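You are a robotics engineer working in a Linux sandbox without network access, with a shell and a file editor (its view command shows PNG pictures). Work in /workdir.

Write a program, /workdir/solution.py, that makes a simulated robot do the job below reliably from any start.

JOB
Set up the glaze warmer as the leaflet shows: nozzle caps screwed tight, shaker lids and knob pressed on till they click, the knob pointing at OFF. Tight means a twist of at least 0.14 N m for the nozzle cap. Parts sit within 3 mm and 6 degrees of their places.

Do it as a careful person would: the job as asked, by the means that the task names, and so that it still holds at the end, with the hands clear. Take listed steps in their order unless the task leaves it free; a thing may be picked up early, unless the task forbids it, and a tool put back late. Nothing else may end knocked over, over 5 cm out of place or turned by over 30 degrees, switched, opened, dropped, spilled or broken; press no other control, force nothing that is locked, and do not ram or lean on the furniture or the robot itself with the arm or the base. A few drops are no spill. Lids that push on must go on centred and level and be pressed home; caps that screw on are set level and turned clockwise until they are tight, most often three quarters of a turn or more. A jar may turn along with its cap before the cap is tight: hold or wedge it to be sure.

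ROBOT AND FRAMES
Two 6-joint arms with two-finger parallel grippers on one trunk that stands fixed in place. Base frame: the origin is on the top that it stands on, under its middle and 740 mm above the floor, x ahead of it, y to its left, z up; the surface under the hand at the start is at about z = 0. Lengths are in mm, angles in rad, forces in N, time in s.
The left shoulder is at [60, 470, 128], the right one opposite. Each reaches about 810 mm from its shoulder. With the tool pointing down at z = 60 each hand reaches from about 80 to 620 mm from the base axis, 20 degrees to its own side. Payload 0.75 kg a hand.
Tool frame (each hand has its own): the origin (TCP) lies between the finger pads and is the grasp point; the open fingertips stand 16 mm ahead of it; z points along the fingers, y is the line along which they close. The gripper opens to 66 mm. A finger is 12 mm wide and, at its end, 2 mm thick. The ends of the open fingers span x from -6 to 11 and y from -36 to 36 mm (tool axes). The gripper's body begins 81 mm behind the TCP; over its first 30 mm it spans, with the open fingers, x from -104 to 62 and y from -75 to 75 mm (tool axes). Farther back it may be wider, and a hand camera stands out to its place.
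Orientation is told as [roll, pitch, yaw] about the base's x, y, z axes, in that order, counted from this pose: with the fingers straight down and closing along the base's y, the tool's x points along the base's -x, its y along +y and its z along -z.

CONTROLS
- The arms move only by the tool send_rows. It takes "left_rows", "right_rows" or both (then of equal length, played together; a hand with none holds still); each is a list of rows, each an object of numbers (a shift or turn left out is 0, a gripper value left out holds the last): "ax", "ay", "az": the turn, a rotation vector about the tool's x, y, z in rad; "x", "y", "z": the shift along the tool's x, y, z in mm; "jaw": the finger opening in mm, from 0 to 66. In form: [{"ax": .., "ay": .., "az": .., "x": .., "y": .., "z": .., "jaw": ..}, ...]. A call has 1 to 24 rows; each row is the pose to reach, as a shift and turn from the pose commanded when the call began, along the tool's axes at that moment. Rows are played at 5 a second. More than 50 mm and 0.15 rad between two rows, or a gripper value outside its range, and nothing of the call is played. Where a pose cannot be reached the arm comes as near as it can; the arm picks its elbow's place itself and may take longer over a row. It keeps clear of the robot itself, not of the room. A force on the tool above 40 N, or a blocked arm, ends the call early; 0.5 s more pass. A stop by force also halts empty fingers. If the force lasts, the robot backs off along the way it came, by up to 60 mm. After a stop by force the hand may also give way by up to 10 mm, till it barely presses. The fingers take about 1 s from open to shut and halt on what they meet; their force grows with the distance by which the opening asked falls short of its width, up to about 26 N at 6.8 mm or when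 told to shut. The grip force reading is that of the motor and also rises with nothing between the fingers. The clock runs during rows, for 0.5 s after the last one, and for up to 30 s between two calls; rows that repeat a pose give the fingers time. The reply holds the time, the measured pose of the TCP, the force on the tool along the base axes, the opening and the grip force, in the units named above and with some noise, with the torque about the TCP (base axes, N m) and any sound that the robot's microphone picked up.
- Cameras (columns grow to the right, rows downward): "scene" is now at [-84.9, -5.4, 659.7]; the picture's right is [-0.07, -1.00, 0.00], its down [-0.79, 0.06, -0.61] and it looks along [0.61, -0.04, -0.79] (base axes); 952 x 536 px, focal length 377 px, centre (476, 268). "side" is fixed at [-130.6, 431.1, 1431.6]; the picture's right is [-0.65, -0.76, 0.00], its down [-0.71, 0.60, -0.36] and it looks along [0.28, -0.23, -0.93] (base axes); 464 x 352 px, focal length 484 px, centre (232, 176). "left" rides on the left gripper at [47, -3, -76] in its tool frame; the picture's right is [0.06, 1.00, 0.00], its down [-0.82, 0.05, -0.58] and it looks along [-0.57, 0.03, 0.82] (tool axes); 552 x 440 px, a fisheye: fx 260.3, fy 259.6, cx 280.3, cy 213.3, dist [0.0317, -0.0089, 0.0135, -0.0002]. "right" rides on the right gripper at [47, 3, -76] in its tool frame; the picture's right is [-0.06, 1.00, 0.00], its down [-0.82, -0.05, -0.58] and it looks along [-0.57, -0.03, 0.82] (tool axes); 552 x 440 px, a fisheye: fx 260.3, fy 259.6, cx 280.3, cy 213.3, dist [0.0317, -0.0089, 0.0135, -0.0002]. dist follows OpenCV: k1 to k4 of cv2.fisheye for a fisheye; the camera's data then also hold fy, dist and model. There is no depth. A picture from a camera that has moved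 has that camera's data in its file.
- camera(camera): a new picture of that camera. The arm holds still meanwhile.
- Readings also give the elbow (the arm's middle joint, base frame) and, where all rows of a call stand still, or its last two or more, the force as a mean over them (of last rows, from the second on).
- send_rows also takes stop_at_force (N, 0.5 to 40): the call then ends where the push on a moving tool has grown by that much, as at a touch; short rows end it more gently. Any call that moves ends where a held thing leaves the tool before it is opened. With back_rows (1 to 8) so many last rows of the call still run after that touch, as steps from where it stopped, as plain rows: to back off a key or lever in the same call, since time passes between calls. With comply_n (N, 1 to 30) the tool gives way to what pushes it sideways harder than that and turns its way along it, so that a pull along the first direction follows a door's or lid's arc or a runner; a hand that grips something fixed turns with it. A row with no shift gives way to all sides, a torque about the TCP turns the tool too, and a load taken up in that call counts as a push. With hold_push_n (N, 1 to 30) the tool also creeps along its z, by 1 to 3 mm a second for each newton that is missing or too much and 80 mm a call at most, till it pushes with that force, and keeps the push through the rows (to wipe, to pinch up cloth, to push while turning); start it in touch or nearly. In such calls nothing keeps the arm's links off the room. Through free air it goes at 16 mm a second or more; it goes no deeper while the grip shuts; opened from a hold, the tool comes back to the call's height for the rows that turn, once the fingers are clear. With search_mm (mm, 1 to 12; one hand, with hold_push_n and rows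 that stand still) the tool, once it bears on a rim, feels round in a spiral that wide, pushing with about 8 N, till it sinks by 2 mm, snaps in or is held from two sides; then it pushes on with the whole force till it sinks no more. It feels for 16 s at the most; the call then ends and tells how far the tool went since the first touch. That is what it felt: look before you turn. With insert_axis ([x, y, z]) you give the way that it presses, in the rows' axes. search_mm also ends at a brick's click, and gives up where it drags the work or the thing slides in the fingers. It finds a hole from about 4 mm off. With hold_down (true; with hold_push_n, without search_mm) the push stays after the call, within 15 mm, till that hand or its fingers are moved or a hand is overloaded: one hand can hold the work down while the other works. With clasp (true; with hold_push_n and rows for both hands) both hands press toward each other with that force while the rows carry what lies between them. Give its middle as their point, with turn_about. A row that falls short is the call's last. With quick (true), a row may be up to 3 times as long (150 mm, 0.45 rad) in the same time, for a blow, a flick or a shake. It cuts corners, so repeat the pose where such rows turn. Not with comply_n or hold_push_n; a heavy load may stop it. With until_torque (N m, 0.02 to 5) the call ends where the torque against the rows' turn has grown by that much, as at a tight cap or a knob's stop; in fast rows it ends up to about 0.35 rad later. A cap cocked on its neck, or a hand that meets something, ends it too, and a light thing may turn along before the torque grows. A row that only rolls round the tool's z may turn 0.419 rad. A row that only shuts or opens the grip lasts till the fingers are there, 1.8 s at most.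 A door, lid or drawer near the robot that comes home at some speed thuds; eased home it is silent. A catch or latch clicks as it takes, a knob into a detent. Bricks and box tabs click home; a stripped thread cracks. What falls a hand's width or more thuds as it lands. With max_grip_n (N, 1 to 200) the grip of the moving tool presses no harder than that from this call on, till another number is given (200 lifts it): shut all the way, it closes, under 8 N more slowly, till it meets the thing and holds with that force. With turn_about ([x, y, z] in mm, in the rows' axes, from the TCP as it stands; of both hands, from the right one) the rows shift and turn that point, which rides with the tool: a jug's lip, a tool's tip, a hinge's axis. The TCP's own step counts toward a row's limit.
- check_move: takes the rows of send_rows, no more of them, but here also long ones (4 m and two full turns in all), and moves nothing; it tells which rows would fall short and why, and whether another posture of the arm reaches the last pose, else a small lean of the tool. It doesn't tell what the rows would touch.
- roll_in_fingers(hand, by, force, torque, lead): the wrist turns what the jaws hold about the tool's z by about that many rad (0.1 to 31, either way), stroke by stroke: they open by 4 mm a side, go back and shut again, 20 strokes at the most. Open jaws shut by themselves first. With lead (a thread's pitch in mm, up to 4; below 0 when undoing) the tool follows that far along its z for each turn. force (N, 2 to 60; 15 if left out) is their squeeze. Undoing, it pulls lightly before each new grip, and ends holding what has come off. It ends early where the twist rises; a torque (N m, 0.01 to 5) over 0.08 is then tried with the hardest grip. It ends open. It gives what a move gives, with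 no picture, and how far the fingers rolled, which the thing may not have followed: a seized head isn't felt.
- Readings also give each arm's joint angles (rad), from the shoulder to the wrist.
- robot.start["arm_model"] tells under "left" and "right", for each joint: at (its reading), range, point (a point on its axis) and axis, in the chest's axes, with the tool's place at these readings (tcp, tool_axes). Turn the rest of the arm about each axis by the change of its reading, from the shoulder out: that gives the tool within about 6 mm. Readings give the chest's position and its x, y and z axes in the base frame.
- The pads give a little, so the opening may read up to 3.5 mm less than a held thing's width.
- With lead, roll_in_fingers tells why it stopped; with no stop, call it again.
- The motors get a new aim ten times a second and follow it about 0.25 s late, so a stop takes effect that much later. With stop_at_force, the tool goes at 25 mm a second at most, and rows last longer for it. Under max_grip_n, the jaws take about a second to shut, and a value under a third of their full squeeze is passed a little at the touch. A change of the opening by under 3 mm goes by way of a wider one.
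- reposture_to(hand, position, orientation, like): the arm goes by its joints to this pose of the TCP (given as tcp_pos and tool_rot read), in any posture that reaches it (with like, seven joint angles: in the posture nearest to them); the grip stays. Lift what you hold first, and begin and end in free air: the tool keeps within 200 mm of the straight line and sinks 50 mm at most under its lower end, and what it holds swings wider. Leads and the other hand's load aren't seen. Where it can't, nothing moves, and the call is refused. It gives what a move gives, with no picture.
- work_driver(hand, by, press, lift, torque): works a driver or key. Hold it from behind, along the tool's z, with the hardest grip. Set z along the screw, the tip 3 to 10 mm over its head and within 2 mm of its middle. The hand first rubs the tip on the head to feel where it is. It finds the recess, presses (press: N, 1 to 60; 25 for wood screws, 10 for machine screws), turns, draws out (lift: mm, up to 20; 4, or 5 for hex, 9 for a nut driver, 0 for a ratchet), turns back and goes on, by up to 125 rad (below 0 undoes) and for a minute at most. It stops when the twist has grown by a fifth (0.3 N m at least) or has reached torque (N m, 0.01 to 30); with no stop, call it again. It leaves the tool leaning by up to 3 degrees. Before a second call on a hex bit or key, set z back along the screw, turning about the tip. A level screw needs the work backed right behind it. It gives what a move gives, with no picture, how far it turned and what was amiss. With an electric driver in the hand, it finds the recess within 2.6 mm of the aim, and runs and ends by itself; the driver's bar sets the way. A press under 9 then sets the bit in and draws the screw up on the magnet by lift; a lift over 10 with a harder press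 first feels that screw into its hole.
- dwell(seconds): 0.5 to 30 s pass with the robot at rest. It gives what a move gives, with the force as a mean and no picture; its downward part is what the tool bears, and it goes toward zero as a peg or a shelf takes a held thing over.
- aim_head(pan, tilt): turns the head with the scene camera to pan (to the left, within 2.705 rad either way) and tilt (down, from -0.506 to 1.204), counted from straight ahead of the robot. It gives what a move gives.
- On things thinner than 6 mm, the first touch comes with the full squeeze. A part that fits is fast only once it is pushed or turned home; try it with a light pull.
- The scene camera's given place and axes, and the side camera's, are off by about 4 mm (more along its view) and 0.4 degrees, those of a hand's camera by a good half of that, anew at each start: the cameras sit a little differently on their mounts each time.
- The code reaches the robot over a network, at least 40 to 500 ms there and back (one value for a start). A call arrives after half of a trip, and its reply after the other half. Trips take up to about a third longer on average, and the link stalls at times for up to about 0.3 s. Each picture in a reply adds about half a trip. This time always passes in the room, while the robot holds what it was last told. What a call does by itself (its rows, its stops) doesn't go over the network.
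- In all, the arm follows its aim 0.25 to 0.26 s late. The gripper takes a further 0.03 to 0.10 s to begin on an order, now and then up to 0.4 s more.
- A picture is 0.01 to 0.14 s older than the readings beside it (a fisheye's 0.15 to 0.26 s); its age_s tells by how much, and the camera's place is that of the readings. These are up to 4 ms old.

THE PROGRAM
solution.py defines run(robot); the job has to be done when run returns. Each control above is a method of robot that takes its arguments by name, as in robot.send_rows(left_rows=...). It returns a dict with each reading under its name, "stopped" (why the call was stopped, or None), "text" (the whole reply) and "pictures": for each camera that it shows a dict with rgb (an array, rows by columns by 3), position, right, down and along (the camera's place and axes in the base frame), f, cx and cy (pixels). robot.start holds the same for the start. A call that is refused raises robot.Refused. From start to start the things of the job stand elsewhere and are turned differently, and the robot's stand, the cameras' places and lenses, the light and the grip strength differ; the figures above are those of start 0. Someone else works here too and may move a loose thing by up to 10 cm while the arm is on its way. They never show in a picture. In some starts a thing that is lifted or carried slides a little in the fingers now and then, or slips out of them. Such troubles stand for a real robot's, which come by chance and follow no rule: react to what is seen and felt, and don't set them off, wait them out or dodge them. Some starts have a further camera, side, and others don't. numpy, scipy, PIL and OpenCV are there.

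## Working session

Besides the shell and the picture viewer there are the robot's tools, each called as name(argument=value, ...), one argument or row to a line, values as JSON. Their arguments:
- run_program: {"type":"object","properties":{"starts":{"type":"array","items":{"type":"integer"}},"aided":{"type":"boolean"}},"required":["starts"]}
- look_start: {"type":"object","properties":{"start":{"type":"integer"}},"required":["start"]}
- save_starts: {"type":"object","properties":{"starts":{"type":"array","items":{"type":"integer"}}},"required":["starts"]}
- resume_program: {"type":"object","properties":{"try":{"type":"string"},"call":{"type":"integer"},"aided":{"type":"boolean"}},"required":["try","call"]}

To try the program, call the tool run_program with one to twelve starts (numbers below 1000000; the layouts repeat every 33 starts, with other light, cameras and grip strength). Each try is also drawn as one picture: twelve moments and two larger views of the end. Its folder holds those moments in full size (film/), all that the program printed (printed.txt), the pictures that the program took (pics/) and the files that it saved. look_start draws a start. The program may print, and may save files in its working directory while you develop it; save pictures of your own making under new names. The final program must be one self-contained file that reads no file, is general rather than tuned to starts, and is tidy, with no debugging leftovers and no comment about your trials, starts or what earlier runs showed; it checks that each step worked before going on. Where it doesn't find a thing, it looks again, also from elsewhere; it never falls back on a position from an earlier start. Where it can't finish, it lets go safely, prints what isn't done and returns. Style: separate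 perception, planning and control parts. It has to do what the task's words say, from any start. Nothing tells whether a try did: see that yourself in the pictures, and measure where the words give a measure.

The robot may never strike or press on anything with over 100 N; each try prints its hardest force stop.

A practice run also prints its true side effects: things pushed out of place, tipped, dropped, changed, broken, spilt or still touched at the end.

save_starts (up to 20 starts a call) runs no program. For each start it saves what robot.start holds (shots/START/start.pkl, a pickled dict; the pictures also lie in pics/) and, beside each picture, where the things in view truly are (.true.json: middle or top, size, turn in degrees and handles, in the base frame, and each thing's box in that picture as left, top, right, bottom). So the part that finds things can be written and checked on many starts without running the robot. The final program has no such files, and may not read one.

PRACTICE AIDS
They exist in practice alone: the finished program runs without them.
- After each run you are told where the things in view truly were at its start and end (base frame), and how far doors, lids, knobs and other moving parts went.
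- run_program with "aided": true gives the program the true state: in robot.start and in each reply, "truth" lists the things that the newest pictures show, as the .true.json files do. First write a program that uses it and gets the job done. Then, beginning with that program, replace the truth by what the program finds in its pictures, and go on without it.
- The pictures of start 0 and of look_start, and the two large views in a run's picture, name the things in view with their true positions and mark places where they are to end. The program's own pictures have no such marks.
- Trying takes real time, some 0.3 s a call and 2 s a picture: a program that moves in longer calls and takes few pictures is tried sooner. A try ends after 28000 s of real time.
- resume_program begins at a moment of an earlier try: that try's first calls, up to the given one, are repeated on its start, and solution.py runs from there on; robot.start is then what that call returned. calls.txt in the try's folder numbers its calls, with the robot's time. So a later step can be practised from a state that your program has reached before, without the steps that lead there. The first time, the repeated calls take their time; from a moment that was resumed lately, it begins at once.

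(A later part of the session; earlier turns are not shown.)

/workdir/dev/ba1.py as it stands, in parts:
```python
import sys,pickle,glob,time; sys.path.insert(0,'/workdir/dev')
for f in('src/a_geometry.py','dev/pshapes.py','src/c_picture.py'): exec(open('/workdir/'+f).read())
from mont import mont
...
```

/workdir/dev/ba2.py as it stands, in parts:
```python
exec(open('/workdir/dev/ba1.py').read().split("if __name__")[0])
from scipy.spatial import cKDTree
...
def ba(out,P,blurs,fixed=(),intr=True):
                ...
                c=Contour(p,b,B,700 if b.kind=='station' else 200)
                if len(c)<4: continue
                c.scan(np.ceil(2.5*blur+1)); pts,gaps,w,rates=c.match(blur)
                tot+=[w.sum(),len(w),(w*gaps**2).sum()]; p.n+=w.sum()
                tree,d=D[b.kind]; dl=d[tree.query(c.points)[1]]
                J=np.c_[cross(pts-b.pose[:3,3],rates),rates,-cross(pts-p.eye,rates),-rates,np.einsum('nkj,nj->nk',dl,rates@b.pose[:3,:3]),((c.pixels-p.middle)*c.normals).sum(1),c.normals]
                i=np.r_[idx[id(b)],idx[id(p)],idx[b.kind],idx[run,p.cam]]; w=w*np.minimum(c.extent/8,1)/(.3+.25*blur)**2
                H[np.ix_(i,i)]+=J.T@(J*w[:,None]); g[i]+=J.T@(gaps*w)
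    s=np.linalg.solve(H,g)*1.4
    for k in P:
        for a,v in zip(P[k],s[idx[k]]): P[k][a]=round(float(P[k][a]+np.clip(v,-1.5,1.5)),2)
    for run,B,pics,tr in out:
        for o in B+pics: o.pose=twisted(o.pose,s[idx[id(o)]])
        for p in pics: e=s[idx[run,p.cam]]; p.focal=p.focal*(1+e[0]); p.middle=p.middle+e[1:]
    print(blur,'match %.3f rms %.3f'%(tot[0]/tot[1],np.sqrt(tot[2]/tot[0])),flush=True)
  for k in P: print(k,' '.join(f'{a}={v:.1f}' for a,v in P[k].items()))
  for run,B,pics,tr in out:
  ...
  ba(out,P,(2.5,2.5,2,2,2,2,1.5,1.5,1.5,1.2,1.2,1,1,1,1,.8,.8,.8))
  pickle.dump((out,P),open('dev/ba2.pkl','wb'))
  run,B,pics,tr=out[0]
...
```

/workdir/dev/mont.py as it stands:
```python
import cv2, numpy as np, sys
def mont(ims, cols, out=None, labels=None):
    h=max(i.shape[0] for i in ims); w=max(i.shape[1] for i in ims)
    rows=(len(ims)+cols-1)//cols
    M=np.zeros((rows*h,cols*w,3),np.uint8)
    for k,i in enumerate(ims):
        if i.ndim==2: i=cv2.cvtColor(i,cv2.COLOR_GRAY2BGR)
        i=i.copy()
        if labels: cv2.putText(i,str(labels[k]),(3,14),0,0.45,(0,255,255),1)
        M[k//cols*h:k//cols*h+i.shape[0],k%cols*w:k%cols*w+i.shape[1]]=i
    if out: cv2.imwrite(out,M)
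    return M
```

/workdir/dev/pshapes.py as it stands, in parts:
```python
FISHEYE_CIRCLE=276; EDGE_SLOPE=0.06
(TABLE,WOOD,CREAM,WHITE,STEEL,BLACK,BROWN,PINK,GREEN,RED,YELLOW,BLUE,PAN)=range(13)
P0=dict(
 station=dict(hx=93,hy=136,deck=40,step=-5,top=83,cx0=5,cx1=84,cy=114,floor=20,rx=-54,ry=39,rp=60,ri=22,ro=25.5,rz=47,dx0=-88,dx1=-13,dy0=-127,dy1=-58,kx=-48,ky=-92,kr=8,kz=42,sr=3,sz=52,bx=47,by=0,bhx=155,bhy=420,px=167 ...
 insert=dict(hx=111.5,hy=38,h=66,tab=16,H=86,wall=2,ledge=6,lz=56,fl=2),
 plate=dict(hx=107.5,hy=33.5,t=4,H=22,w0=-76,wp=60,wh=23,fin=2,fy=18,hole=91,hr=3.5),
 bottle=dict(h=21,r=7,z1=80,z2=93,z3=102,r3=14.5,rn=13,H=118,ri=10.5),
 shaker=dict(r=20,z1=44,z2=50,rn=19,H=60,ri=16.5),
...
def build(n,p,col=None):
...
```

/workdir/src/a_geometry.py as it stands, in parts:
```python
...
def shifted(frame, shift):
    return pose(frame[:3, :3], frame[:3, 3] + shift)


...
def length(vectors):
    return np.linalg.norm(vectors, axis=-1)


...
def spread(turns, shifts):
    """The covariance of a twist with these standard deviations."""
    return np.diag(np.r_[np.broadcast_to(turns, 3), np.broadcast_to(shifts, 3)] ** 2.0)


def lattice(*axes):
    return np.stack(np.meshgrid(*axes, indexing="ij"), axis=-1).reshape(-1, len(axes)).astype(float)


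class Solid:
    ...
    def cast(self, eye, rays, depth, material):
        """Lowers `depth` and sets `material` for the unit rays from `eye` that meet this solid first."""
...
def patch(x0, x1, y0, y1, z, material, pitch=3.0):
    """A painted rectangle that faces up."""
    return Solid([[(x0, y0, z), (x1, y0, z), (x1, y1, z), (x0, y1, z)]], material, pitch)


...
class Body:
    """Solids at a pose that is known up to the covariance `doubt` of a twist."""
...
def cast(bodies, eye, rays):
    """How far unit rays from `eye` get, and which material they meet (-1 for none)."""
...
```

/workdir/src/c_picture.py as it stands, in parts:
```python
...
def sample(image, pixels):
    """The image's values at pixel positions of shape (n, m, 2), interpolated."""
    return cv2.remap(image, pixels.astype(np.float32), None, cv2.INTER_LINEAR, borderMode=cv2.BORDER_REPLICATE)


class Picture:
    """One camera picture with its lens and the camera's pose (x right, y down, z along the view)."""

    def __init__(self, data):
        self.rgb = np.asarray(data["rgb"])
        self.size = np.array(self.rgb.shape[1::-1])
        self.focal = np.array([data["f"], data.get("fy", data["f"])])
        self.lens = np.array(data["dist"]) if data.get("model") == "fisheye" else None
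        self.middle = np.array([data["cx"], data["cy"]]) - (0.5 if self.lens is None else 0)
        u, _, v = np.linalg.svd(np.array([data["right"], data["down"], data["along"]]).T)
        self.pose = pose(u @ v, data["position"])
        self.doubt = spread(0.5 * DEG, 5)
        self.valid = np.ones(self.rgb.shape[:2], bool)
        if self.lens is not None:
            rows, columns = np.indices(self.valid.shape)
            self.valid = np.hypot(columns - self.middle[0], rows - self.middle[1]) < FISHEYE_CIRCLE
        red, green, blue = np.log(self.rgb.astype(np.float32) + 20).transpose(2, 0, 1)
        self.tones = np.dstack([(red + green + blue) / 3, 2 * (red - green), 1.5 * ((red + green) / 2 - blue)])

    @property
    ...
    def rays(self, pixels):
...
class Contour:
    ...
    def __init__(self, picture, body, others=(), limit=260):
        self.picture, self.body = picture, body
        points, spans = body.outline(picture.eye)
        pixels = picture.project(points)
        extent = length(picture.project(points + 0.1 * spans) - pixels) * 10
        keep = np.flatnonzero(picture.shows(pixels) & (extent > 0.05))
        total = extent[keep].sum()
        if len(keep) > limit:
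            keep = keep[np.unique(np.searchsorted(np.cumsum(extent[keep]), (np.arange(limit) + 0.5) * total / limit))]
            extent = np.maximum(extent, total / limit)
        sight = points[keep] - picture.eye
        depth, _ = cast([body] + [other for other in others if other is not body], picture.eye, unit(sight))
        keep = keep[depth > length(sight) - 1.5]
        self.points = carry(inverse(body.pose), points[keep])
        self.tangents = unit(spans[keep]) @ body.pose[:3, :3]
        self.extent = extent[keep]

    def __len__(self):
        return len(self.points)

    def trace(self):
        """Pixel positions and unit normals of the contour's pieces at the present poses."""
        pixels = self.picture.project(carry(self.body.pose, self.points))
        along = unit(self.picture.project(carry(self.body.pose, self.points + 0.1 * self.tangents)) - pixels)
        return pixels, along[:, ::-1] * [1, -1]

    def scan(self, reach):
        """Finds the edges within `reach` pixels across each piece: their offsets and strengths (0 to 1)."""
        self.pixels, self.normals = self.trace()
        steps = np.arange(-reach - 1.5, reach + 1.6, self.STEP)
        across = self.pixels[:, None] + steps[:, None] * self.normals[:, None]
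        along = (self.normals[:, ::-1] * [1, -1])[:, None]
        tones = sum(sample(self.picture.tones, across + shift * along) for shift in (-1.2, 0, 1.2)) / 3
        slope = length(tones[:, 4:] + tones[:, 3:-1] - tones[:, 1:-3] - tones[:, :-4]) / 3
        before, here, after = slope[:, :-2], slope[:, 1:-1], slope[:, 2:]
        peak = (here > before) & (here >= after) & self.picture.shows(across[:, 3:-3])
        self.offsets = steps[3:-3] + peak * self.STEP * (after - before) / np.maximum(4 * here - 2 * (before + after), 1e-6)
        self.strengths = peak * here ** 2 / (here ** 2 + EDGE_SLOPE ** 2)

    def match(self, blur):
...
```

View /workdir/v/a.png

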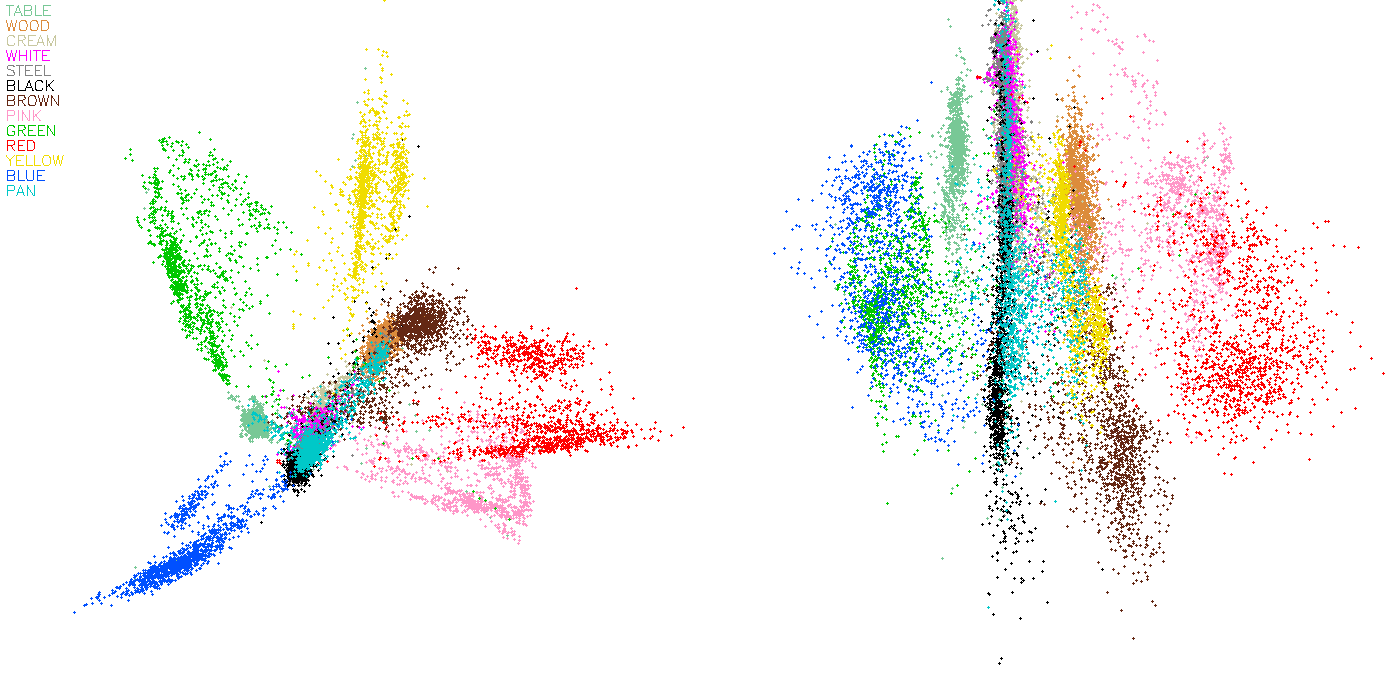

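```bash
cd /workdir; python3 - <<'E'
s=open('src/c_picture.py').read()
s=s.replace('''class Picture:
''','''def nearest(image, pixels):
    """The image's values at the pixels nearest to these positions."""
    return image[np.clip(pixels[..., 1] + 0.5, 0, image.shape[0] - 1).astype(np.int32),
                 np.clip(pixels[..., 0] + 0.5, 0, image.shape[1] - 1).astype(np.int32)]


def disc(radius):
    return cv2.getStructuringElement(cv2.MORPH_ELLIPSE, (2 * int(radius) + 1,) * 2)


def tones_of(rgb):
    """Log brightness and two log colour ratios, freed of the camera's exposure and colour cast by
    means of the table top and the board."""
    logs = np.log(cv2.GaussianBlur(rgb.astype(np.float32), (0, 0), 0.55) + 12)
    tones = np.dstack([logs.mean(2), logs[..., 0] - logs[..., 1], logs[..., 1] - logs[..., 2]])
    offsets = np.vstack([tones[::4, ::4].reshape(-1, 3) - known for known in GROUND_TONES])
    offsets = offsets[abs(offsets[:, 0]) < 0.7]
    cast_ = np.zeros(3)
    for width in (0.04, 0.04, 0.03, 0.03, 0.025, 0.025, 0.025):
        weights = np.exp(-0.5 * (length(offsets[:, 1:] - cast_[1:]) / width) ** 2)
        cast_ = weights @ offsets / (weights.sum() + 20)
    return tones - cast_.astype(np.float32)


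class Palette:
    """How likely each colour is for each material, tabulated over a grid of tones."""
    LOW, CELL, COUNT = np.array([2.6, -0.9, -0.7]), np.array([0.1, 0.02, 0.025]), (36, 105, 92)

    def __init__(self):
        tones = (self.LOW + self.CELL * lattice(*map(range, self.COUNT))).astype(np.float32)
        density = np.full((len(tones), UNKNOWN + 1), 0.1, np.float32)
        for material, share, *numbers in COLOURS:
            mean, deviation = np.float32(numbers[:3]), np.float32(numbers[3:])
            distance = (((tones - mean) / deviation) ** 2).sum(1)
            density[:, material] += share / (15 * deviation.prod()) * (1 + distance / 8) ** -5.5
        density[:, UNKNOWN] = density.max(1)
        self.log = np.log(density)
        self.plausible = np.minimum(1, 3 * np.sqrt(density / density[:, UNKNOWN:]))

    def index(self, tones):
        cells = np.clip(np.rint((tones - self.LOW) / self.CELL), 0, np.array(self.COUNT) - 1).astype(np.int32)
        return np.ravel_multi_index(tuple(cells.transpose(2, 0, 1)), self.COUNT).astype(np.int32)


PALETTE = Palette()


class Picture:
''')
s=s.replace('''        red, green, blue = np.log(self.rgb.astype(np.float32) + 20).transpose(2, 0, 1)
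        self.tones = np.dstack([(red + green + blue) / 3, 2 * (red - green), 1.5 * ((red + green) / 2 - blue)])
''','''        self.colours = PALETTE.index(tones_of(self.rgb))
        red, green, blue = self.rgb.astype(np.float32).transpose(2, 0, 1)
        self.contrast = np.dstack([(red + green + blue) / 3 + 30, 2 * (red - green), 1.5 * ((red + green) / 2 - blue)])
''')
s=s.replace('''        self.extent = extent[keep]
''','''        self.extent = extent[keep]
        self.pixels, self.normals = self.trace()
        beside = self.pixels[:, None] + np.array([[-1.0], [1.0]]) * self.normals[:, None]
        self.materials = cast([body], picture.eye, picture.rays(beside.reshape(-1, 2)))[1].reshape(-1, 2)
''')
s=s.replace('''        tones = sum(sample(self.picture.tones, across + shift * along) for shift in (-1.2, 0, 1.2)) / 3
        slope = length(tones[:, 4:] + tones[:, 3:-1] - tones[:, 1:-3] - tones[:, :-4]) / 3
''','''        values = sum(sample(self.picture.contrast, across + shift * along) for shift in (-1.2, 0, 1.2)) / 3
        slope = length(values[:, 4:] + values[:, 3:-1] - values[:, 1:-3] - values[:, :-4]) / 3
''')
s=s.replace('''        self.strengths = peak * here ** 2 / (here ** 2 + EDGE_SLOPE ** 2)
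''','''        self.strengths = peak * here ** 2 / (here ** 2 + (EDGE_SLOPE * values[:, 3:-3, 0]) ** 2)
        colours = nearest(self.picture.colours, across)
        for side, beside in enumerate((colours[:, :-6], colours[:, 6:])):
            own, other = self.materials[:, side, None], self.materials[:, 1 - side, None]
            self.strengths *= np.where(own >= 0, 0.1 + 0.9 * PALETTE.plausible[beside, own],
                                       1 - 0.3 * PALETTE.plausible[beside, other])
''')
open('src/c_picture.py','w').write(s)
s=open('dev/pshapes.py').read()
s=s.replace('PAN)=range(13)','PAN,UNKNOWN)=range(14)\nGROUND_TONES=np.array([(5.05,-.125,.13),(4.92,.22,.345)])\nexec(open("/workdir/dev/colours.py").read())').replace('EDGE_SLOPE=0.06','EDGE_SLOPE=0.05').replace('CIRCLE=276','CIRCLE=280')
open('dev/pshapes.py','w').write(s)
open('dev/colours.py','w').write('COLOURS=[]')
E
cat > dev/gmm.py <<'E'
names='TABLE,WOOD,CREAM,WHITE,STEEL,BLACK,BROWN,PINK,GREEN,RED,YELLOW,BLUE,PAN'.split(',')
def label(p,B,rng=np.random.default_rng(0)):
    H,W=p.valid.shape; u=lattice(np.arange(0,H,2),np.arange(0,W,2))[:,::-1]
    m=cast(B,p.eye,p.rays(u))[1].reshape(H//2,W//2).astype('i2'); m[~p.valid[::2,::2]]=-1
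    k=cv2.getStructuringElement(cv2.MORPH_CROSS,(3,3))
    ok=(cv2.erode(m,k)==cv2.dilate(m,k))&(m>=0)&(m<13); F=tones_of(p.rgb)[::2,::2][ok]; m=m[ok]
    i=np.concatenate([rng.permutation(np.flatnonzero(m==k))[:300] for k in range(13)])
    return F[i],m[i]
def gmm(D):
    F=np.vstack([d[0] for d in D]); M=np.concatenate([d[1] for d in D]); rng=np.random.default_rng(0); txt='COLOURS = [\n'
    for k,n in enumerate([2,3,3,3,5,3,3,3,3,3,2,3,5]):
        x=F[M==k]; best=None
        for rep in range(4):
            mu=x[rng.integers(len(x),size=n)].astype(float); sd=np.tile(x.std(0),(n,1)); w=np.ones(n)/n
            for it in range(40):
                d=(((x[:,None]-mu)/sd)**2).sum(2); p=w/(15*sd.prod(1))*(1+d/8)**-5.5; t=p.sum(1,keepdims=True)+(.5 if k<3 else .03); r=p/t; u=r*11/(8+d)
                mu=u.T@x/u.sum(0)[:,None]; sd=np.sqrt((u[...,None]*(x[:,None]-mu)**2).sum(0)/r.sum(0)[:,None]+np.array([.07,.008,.01])**2); w=r.sum(0)/r.sum()
            if best is None or np.log(t).sum()>best[0]: best=np.log(t).sum(),w,mu,sd
        _,w,mu,sd=best
        for j in np.argsort(-w): txt+=f'    ({names[k]}, {w[j]:.2f}, {mu[j,0]:.2f}, {mu[j,1]:.3f}, {mu[j,2]:.3f}, {sd[j,0]:.2f}, {sd[j,1]:.3f}, {sd[j,2]:.3f}),\n'
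    open('/workdir/dev/colours.py','w').write(txt+']\n'); return txt
E
cat > dev/t.py <<'E'
exec(open('/workdir/dev/ba1.py').read().split("if __name__")[0]); exec(open('dev/gmm.py').read())
out,P=pickle.load(open('dev/ba2.pkl','rb'))
D=[]
for run,B,pics,tr in out:
    for b in B:
        if b.kind in('insert','bottle','shaker','cap'): b.solids=build(b.kind,{**P0[b.kind],**({'ri':9,'rn':11} if b.kind=='bottle' else {'ri':15.5,'rn':18} if b.kind=='shaker' else {})},b.col)
    tb=Body([patch(-200,215,-520,520,0,TABLE,500)],B[0].pose)
    for p in pics:
        if p.i>12 and run[5:8]!='003' and p.i%4==2: continue
        D.append(label(p,B+[tb]))
print(gmm(D))
E
export OMP_NUM_THREADS=1 OPENBLAS_NUM_THREADS=1; python3 dev/t.py | head -22
cat > dev/ba3.py <<'E'
exec(open('/workdir/dev/ba2.py').read().split("if __name__=")[0])
out,P=pickle.load(open('dev/ba2.pkl','rb'))
for run,B,pics,tr in out:
    B[0].given=B[0].pose=shifted(B[0].given,[-8,0,0]); B[0].C=spread(1e-5,.05)
    pics[:]=[p for p in pics if p.n>100 and p.i not in(82,109,66,68,70,72,93,95,97,99)]
    for p in pics:
        del p.tones; q=Picture(dict(rgb=p.rgb,f=1,cx=0,cy=0,right=X,down=Y,along=Z,position=X)); p.colours=q.colours; p.contrast=q.contrast
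for k in('insert','cap','lid','knob'): P[k]=dict(P0[k])
P['plate'].update(t=4,H=22);P['bottle'].update(rn=11.5,H=118,r3=14,z3=102);P['shaker'].update(z1=43,z2=50,rn=18.3,H=60)
ba(out,P,(2,1.5,1.5,1.2,1.2,1,1,1,.8,.8,.8),fixed=[('insert','wall')])
for run,B,pics,tr in out:
    for p in pics: del p.colours,p.contrast
pickle.dump((out,P),open('dev/ba3.pkl','wb'))
E
sed -i 's/solve(H,g)\*1.4/solve(H,g)*1.15/' dev/ba2.py; time python3 dev/ba3.py | tail -22
```

```text
COLOURS = [
    (TABLE, 0.87, 5.10, -0.118, 0.124, 0.12, 0.014, 0.014),
    (TABLE, 0.13, 4.79, -0.126, 0.143, 0.17, 0.020, 0.017),
    (WOOD, 0.52, 5.00, 0.205, 0.334, 0.15, 0.017, 0.032),
    (WOOD, 0.35, 4.87, 0.234, 0.371, 0.15, 0.019, 0.027),
    (WOOD, 0.13, 4.59, 0.237, 0.349, 0.21, 0.020, 0.031),
    (CREAM, 0.45, 5.29, 0.035, 0.108, 0.19, 0.015, 0.025),
    (CREAM, 0.38, 4.93, 0.054, 0.164, 0.21, 0.016, 0.026),
    (CREAM, 0.17, 4.78, 0.116, 0.226, 0.16, 0.021, 0.021),
    (WHITE, 0.45, 5.38, 0.019, 0.057, 0.12, 0.016, 0.021),
    (WHITE, 0.38, 5.13, 0.034, 0.092, 0.16, 0.018, 0.021),
    (WHITE, 0.17, 4.84, 0.069, 0.154, 0.17, 0.043, 0.032),
    (STEEL, 0.48, 5.00, 0.010, 0.048, 0.19, 0.012, 0.021),
    (STEEL, 0.26, 5.44, 0.004, 0.007, 0.15, 0.013, 0.021),
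    (STEEL, 0.12, 4.89, 0.036, 0.086, 0.18, 0.021, 0.023),
    (STEEL, 0.09, 4.61, 0.215, 0.328, 0.17, 0.025, 0.042),
    (STEEL, 0.05, 4.77, 0.120, 0.174, 0.17, 0.030, 0.040),
    (BLACK, 0.54, 4.03, -0.008, 0.006, 0.21, 0.017, 0.028),
    (BLACK, 0.40, 4.63, 0.004, 0.002, 0.37, 0.014, 0.018),
    (BLACK, 0.07, 3.90, 0.080, 0.129, 0.38, 0.036, 0.064),
    (BROWN, 0.53, 3.86, 0.379, 0.448, 0.19, 0.034, 0.032),
    (BROWN, 0.26, 4.09, 0.182, 0.201, 0.22, 0.087, 0.053),
0.8 match 0.758 rms 0.426
0.8 match 0.758 rms 0.425
station hx=89.6 hy=134.3 deck=42.3 step=-5.5 top=90.3 cx0=3.7 cx1=80.3 cy=112.8 floor=34.0 rx=-53.0 ry=38.1 rp=60.0 ri=20.7 ro=24.5 rz=53.5 dx0=-85.8 dx1=-10.1 dy0=-126.6 dy1=-57.1 kx=-44.1 ky=-91.9 kr=7.8 kz=45.0 sr=2.4 sz=55.3 bx=49.9 by=-0.1 bhx=154.3 bhy=419.3 px=169.7 py=-329.8 pr=11.9 pz=58.0
insert hx=110.4 hy=36.5 h=61.2 tab=17.0 H=84.2 wall=2.0 ledge=1.9 lz=54.5 fl=3.8
plate hx=108.2 hy=33.6 t=1.7 H=20.2 w0=-75.0 wp=60.0 wh=21.5 fin=2.4 fy=17.8 hole=88.7 hr=3.0
bottle h=20.6 r=9.1 z1=82.2 z2=93.1 z3=103.7 r3=16.2 rn=11.9 H=116.2 ri=9.1
shaker r=19.6 z1=43.2 z2=53.0 rn=18.4 H=58.6 ri=15.6
cap r=15.9 h=15.8 rt=15.3 rn=5.6 r2=2.1 H=41.8 ri=13.5
lid r=21.4 h=12.9 r2=18.9 h2=14.5 H=16.0
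thermo rs=2.5 z1=42.0 r1=7.0 z2=65.0 r2=16.5 H=77.0
knob r=15.8 h=4.8 w=6.1 x0=-14.7 x1=8.3 x2=18.1 H=20.5 l0=1.8 l1=16.2 lw=1.6
003_start0 [0.01 0.03] [-0.1  -0.17 -1.87] [-0.29 -0.52 -0.31] [-0.12  2.47 -0.98]
004_start1 [ 0.01 -0.01] [-0.72  1.15 -0.05] [-0.23 -1.15  0.22] [0.46 2.41 1.24]
004_start12 [ 0.01 -0.01] [-0.2   0.53 -0.38] [-0.04 -1.82  1.12] [0.87 3.41 3.63]
004_start13 [-0.   -0.08] [-0.01 -0.57 -1.22] [-0.09  0.43 -0.87] [-0.26 -0.33 -1.02]
004_start19 [-0.01 -0.02] [-0.14  0.82 -1.2 ] [ 0.05 -1.29  0.4 ] [0.25 1.66 1.48]
004_start22 [ 0.03 -0.03] [-0.42  0.07 -0.7 ] [-0.51 -1.45 -1.24] [0.41 1.44 0.32]
004_start28 [-0.03 -0.  ] [-0.43  0.99 -0.87] [-0.31 -0.86 -0.55] [0.13 2.9  0.6 ]
004_start31 [ 0.01 -0.02] [-0.55 -0.65  0.91] [-0.17 -0.94 -0.32] [0.13 2.17 0.3 ]
004_start33 [-0.03 -0.1 ] [-0.19  0.51 -1.73] [-0.03  0.52 -0.65] [-0.25 -0.12 -1.05]
004_start6 [-0.01 -0.01] [-0.34 -0.58 -0.16] [-0.21 -1.82  0.18] [-0.01  1.36  0.1 ]
004_start7 [-0.02 -0.12] [-0.47  0.86 -0.15] [-0.04  0.05 -0.51] [-0.2  -0.41 -1.05]
real	2m1.300s
user	1m59.912s
sys	0m0.985s
```

```bash
cd /workdir && ls -la . src dev exp && wc -l src/* dev/*.py exp/*.py solution.py
```

```text
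.:
total 52
drwxr-xr-x 10 agent agent 4096 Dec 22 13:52 .
drwxr-xr-x 22 root  root  4096 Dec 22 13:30 ..
drwxr-xr-x  2 agent agent 4096 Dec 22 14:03 dev
drwxr-xr-x  2 agent agent 4096 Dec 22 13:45 exp
drwxr-xr-x  2 agent agent 4096 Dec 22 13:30 pics
drwxr-xr-x 13 agent agent 4096 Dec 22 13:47 runs
drwxr-xr-x 42 agent agent 4096 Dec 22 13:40 shots
-rw-r--r--  1 agent agent 5637 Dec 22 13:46 solution.py
drwxr-xr-x  2 agent agent 4096 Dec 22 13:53 src
drwxr-xr-x  3 agent agent 4096 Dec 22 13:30 start0
drwxr-xr-x  2 agent agent 4096 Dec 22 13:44 v

dev:
total 1709596
drwxr-xr-x  2 agent agent      4096 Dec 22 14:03 .
drwxr-xr-x 10 agent agent      4096 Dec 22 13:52 ..
-rw-r--r--  1 agent agent 800483385 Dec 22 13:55 ba1.pkl
-rw-r--r--  1 agent agent      3127 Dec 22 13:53 ba1.py
-rw-r--r--  1 agent agent 783648707 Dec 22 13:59 ba2.pkl
-rw-r--r--  1 agent agent      3954 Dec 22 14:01 ba2.py
-rw-r--r--  1 agent agent 166425155 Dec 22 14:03 ba3.pkl
-rw-r--r--  1 agent agent       825 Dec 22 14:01 ba3.py
-rw-r--r--  1 agent agent      2405 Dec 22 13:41 boxcam.py
-rw-r--r--  1 agent agent      2424 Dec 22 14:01 colours.py
-rw-r--r--  1 agent agent      1598 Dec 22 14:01 gmm.py
-rw-r--r--  1 agent agent       519 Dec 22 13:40 mont.py
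-rw-r--r--  1 agent agent      5015 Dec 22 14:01 pshapes.py
-rw-r--r--  1 agent agent       573 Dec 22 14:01 t.py
-rw-r--r--  1 agent agent       869 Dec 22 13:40 truth.py

exp:
total 16
drwxr-xr-x  2 agent agent 4096 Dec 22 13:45 .
drwxr-xr-x 10 agent agent 4096 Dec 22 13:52 ..
-rw-r--r--  1 agent agent 2336 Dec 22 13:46 base0.py
-rw-r--r--  1 agent agent 1123 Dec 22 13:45 kin0.py

src:
total 32
drwxr-xr-x  2 agent agent  4096 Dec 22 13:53 .
drwxr-xr-x 10 agent agent  4096 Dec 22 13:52 ..
-rw-r--r--  1 agent agent 10039 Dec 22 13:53 a_geometry.py
-rw-r--r--  1 agent agent 11963 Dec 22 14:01 c_picture.py
  252 src/a_geometry.py
  227 src/c_picture.py
   53 dev/ba1.py
   68 dev/ba2.py
   13 dev/ba3.py
   43 dev/boxcam.py
   43 dev/colours.py
   21 dev/gmm.py
   12 dev/mont.py
   66 dev/pshapes.py
   11 dev/t.py
   15 dev/truth.py
   40 exp/base0.py
   19 exp/kin0.py
   96 solution.py
  979 total
```

```bash
cd /workdir && cat src/a_geometry.py
```

```text
"""Sets up the glaze warmer as its leaflet shows.

Lengths are in mm, angles in rad.  A pose is a 4 x 4 matrix.  A twist is a turn (rotation vector)
about a pose's own origin followed by a shift, both along the axes of the outer frame.

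The file has five parts: geometry, models of the things, perception, planning and control, and
the job that ties them together.
"""
import itertools
from dataclasses import dataclass, field

import cv2
import numpy as np
from scipy import ndimage
from scipy.spatial import ConvexHull

# ======================================================================================
# Geometry
# ======================================================================================

X, Y, Z = np.eye(3)
DEG = np.pi / 180


def turn(vector):
    """The rotation matrix of a rotation vector."""
    return cv2.Rodrigues(np.asarray(vector, float))[0]


def turn_vector(matrix):
    """The rotation vector of a rotation matrix."""
    sine = np.array([matrix[2, 1] - matrix[1, 2], matrix[0, 2] - matrix[2, 0], matrix[1, 0] - matrix[0, 1]]) / 2
    if np.trace(matrix) > 2.9999:
        return sine
    return cv2.Rodrigues(np.ascontiguousarray(matrix))[0].ravel()


def pose(rotation=None, position=(0, 0, 0)):
    result = np.eye(4)
    if rotation is not None:
        result[:3, :3] = rotation
    result[:3, 3] = position
    return result


def inverse(frame):
    return pose(frame[:3, :3].T, -frame[:3, :3].T @ frame[:3, 3])


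def carry(frame, points):
    """Points given in a frame, expressed in the outer frame."""
    return np.asarray(points) @ frame[:3, :3].T + frame[:3, 3]


def shifted(frame, shift):
    return pose(frame[:3, :3], frame[:3, 3] + shift)


def turned_about(frame, vector, point):
    rotation = turn(vector)
    return pose(rotation, point - rotation @ point) @ frame


def twisted(frame, twist):
    return pose(turn(twist[:3]) @ frame[:3, :3], frame[:3, 3] + twist[3:])


def twist_between(start, end):
    return np.r_[turn_vector(end[:3, :3] @ start[:3, :3].T), end[:3, 3] - start[:3, 3]]


def length(vectors):
    return np.linalg.norm(vectors, axis=-1)


def unit(vectors):
    vectors = np.asarray(vectors, float)
    return vectors / np.maximum(length(vectors), 1e-12)[..., None]


def cross(a, b):
    return np.stack([a[..., 1] * b[..., 2] - a[..., 2] * b[..., 1],
                     a[..., 2] * b[..., 0] - a[..., 0] * b[..., 2],
                     a[..., 0] * b[..., 1] - a[..., 1] * b[..., 0]], axis=-1)


def swing(start, end):
    """The shortest rotation vector that takes one direction to another."""
    axis = cross(start, end)
    return unit(axis) * np.arctan2(length(axis), start @ end)


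def wrapped(angle, period=2 * np.pi):
    return (angle + period / 2) % period - period / 2


def tilt_of(frame):
    return float(np.arccos(np.clip(frame[2, 2], -1, 1)))


def heading(vector):
    return float(np.arctan2(vector[1], vector[0]))


def lever(arm):
    """Maps a twist about one point to the same motion as a twist about the point `arm` further on."""
    result = np.eye(6)
    result[3:, :3] = cross(np.eye(3), np.asarray(arm, float)).T
    return result


def spread(turns, shifts):
    """The covariance of a twist with these standard deviations."""
    return np.diag(np.r_[np.broadcast_to(turns, 3), np.broadcast_to(shifts, 3)] ** 2.0)


def lattice(*axes):
    return np.stack(np.meshgrid(*axes, indexing="ij"), axis=-1).reshape(-1, len(axes)).astype(float)


class Solid:
    """A surface of flat convex faces, with sample points along its edges."""

    def __init__(self, faces, materials, pitch=3.0):
        faces = np.asarray(faces, float)
        normals = cross(faces[:, 2] - faces[:, 0], faces[:, 3] - faces[:, 1])
        real = length(normals) > 1e-6
        self.faces, self.normals = faces[real], unit(normals[real])
        self.materials = np.broadcast_to(materials, len(faces))[real]
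        self.corners = np.unique(self.faces.reshape(-1, 3).round(3), axis=0)
        self.centre = (self.corners.min(0) + self.corners.max(0)) / 2
        self.radius = length(self.corners - self.centre).max()
        self._sample_edges(pitch)

    def _sample_edges(self, pitch):
        neighbours = {}
        for index, face in enumerate((self.faces.round(3) + 0.0).tolist()):
            for a, b in zip(face, face[1:] + face[:1]):
                if a != b:
                    neighbours.setdefault(tuple(sorted((tuple(a), tuple(b)))), []).append(index)
        rows = []
        for (a, b), pair in neighbours.items():
            first, second = self.normals[pair[0]], self.normals[pair[-1]]
            drawn = len(pair) == 1 or first @ second < 0.6 or self.materials[pair[0]] != self.materials[pair[-1]]
            if drawn or first @ second < 0.9999:
                span = np.subtract(b, a)
                count = int(np.ceil(length(span) / pitch))
                rows += [[*(a + span * (k + 0.5) / count), *(span / count), *first, *second, drawn]
                         for k in range(count)]
        rows = np.array(rows)
        self.points, self.spans = rows[:, 0:3], rows[:, 3:6]
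        self.sides, self.drawn = rows[:, 6:12].reshape(-1, 2, 3), rows[:, 12] > 0

    def outline(self, eye):
        """Middles and spans of the edge pieces that show as lines from `eye`, hidden or not."""
        facing = np.einsum("nij,nj->ni", self.sides, eye - self.points) > 0
        shown = (facing[:, 0] != facing[:, 1]) | (facing[:, 0] & self.drawn)
        return self.points[shown], self.spans[shown]

    def cast(self, eye, rays, depth, material):
        """Lowers `depth` and sets `material` for the unit rays from `eye` that meet this solid first."""
        middle = self.centre - eye
        reach = middle @ middle - self.radius ** 2
        near = np.flatnonzero(rays @ middle > np.sqrt(reach)) if reach > 0 else np.arange(len(rays))
        if not len(near):
            return
        height = np.einsum("ij,ij->i", self.faces[:, 0] - eye, self.normals)
        front = np.flatnonzero(height < -1e-6)
        faces = self.faces[front] - eye
        walls = unit(cross(faces, np.roll(faces, -1, axis=1))).astype(np.float32)
        bundle = rays[near].astype(np.float32)
        inside = bundle @ walls[:, 0].T <= 1e-6
        for side in (1, 2, 3):
            inside &= bundle @ walls[:, side].T <= 1e-6
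        ray, face = np.divmod(np.flatnonzero(inside), max(len(front), 1))
        ray, face = near[ray], front[face]
        distance = height[face] / np.minimum(np.einsum("ij,ij->i", rays[ray], self.normals[face]), -1e-9)
        order = np.argsort(-distance)
        order = order[distance[order] < depth[ray[order]]]
        depth[ray[order]] = distance[order]
        material[ray[order]] = self.materials[face[order]]


def lathe(profile, at=(0, 0, 0), steps=7, pitch=3.0):
    """A solid round the z axis.  A profile row is (radius, z, material of the band that follows),
    and may add the half lengths of straight sides along x and y, which make a rounded rectangle."""
    angles = (np.arange(4)[:, None] + np.linspace(0, 1, steps + 1)).ravel() * np.pi / 2
    circle = np.c_[np.cos(angles), np.sin(angles)]
    quadrant = np.repeat([[1, 1], [-1, 1], [-1, -1], [1, -1]], steps + 1, axis=0)
    rings = np.array([np.c_[row[0] * circle + quadrant * (row[3:] or (0, 0)), np.full(len(angles), row[1])]
                      for row in profile]) + at
    ahead = np.roll(rings, -1, axis=1)
    faces = np.stack([rings[:-1], ahead[:-1], ahead[1:], rings[1:]], axis=2)
    return Solid(faces.reshape(-1, 4, 3), np.repeat([row[2] for row in profile[:-1]], len(angles)), pitch)


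def blocks(boxes, material, pitch=3.0):
    """A solid made by adding (1) and cutting (0) boxes in turn: (fill, x0, x1, y0, y1, z0, z1)."""
    boxes = np.array(boxes, float).round(3)
    cuts = [np.unique(boxes[:, 1 + 2 * axis:3 + 2 * axis]) for axis in range(3)]
    full = np.zeros([len(c) + 1 for c in cuts], int)
    for box in boxes:
        full[tuple(slice(*(np.searchsorted(c, box[1 + 2 * k:3 + 2 * k]) + 1)) for k, c in enumerate(cuts))] = box[0]
    faces = []
    for axis in range(3):
        u, v = (axis + 1) % 3, (axis + 2) % 3
        change = np.diff(full, axis=axis)
        for cell in np.argwhere(change):
            face = np.full((4, 3), cuts[axis][cell[axis]])
            face[:, u] = cuts[u][cell[u] - np.array([1, 0, 0, 1])]
            face[:, v] = cuts[v][cell[v] - np.array([1, 1, 0, 0])]
            faces.append(face if change[tuple(cell)] < 0 else face[::-1])
    return Solid(faces, material, pitch)


def hull(points, material, pitch=3.0):
    """The convex solid round some points."""
    shell = ConvexHull(points)
    faces = shell.points[shell.simplices[:, [0, 1, 2, 2]]]
    inward = np.einsum("ij,ij->i", cross(faces[:, 1] - faces[:, 0], faces[:, 2] - faces[:, 0]),
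                       shell.equations[:, :3]) < 0
    faces[inward] = faces[inward, ::-1]
    return Solid(faces, material, pitch)


def patch(x0, x1, y0, y1, z, material, pitch=3.0):
    """A painted rectangle that faces up."""
    return Solid([[(x0, y0, z), (x1, y0, z), (x1, y1, z), (x0, y1, z)]], material, pitch)


@dataclass(eq=False)
class Body:
    """Solids at a pose that is known up to the covariance `doubt` of a twist."""
    solids: list
    pose: np.ndarray
    doubt: np.ndarray = field(default_factory=lambda: spread(1e-4, 1e-2))

    def outline(self, eye):
        local = carry(inverse(self.pose), eye)
        points, spans = zip(*(solid.outline(local) for solid in self.solids))
        return carry(self.pose, np.vstack(points)), np.vstack(spans) @ self.pose[:3, :3].T


def cast(bodies, eye, rays):
    """How far unit rays from `eye` get, and which material they meet (-1 for none)."""
    depth, material = np.full(len(rays), np.inf), np.full(len(rays), -1)
    for body in bodies:
        local_eye, local_rays = carry(inverse(body.pose), eye), rays @ body.pose[:3, :3]
        for solid in body.solids:
            solid.cast(local_eye, local_rays, depth, material)
    return depth, material
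```

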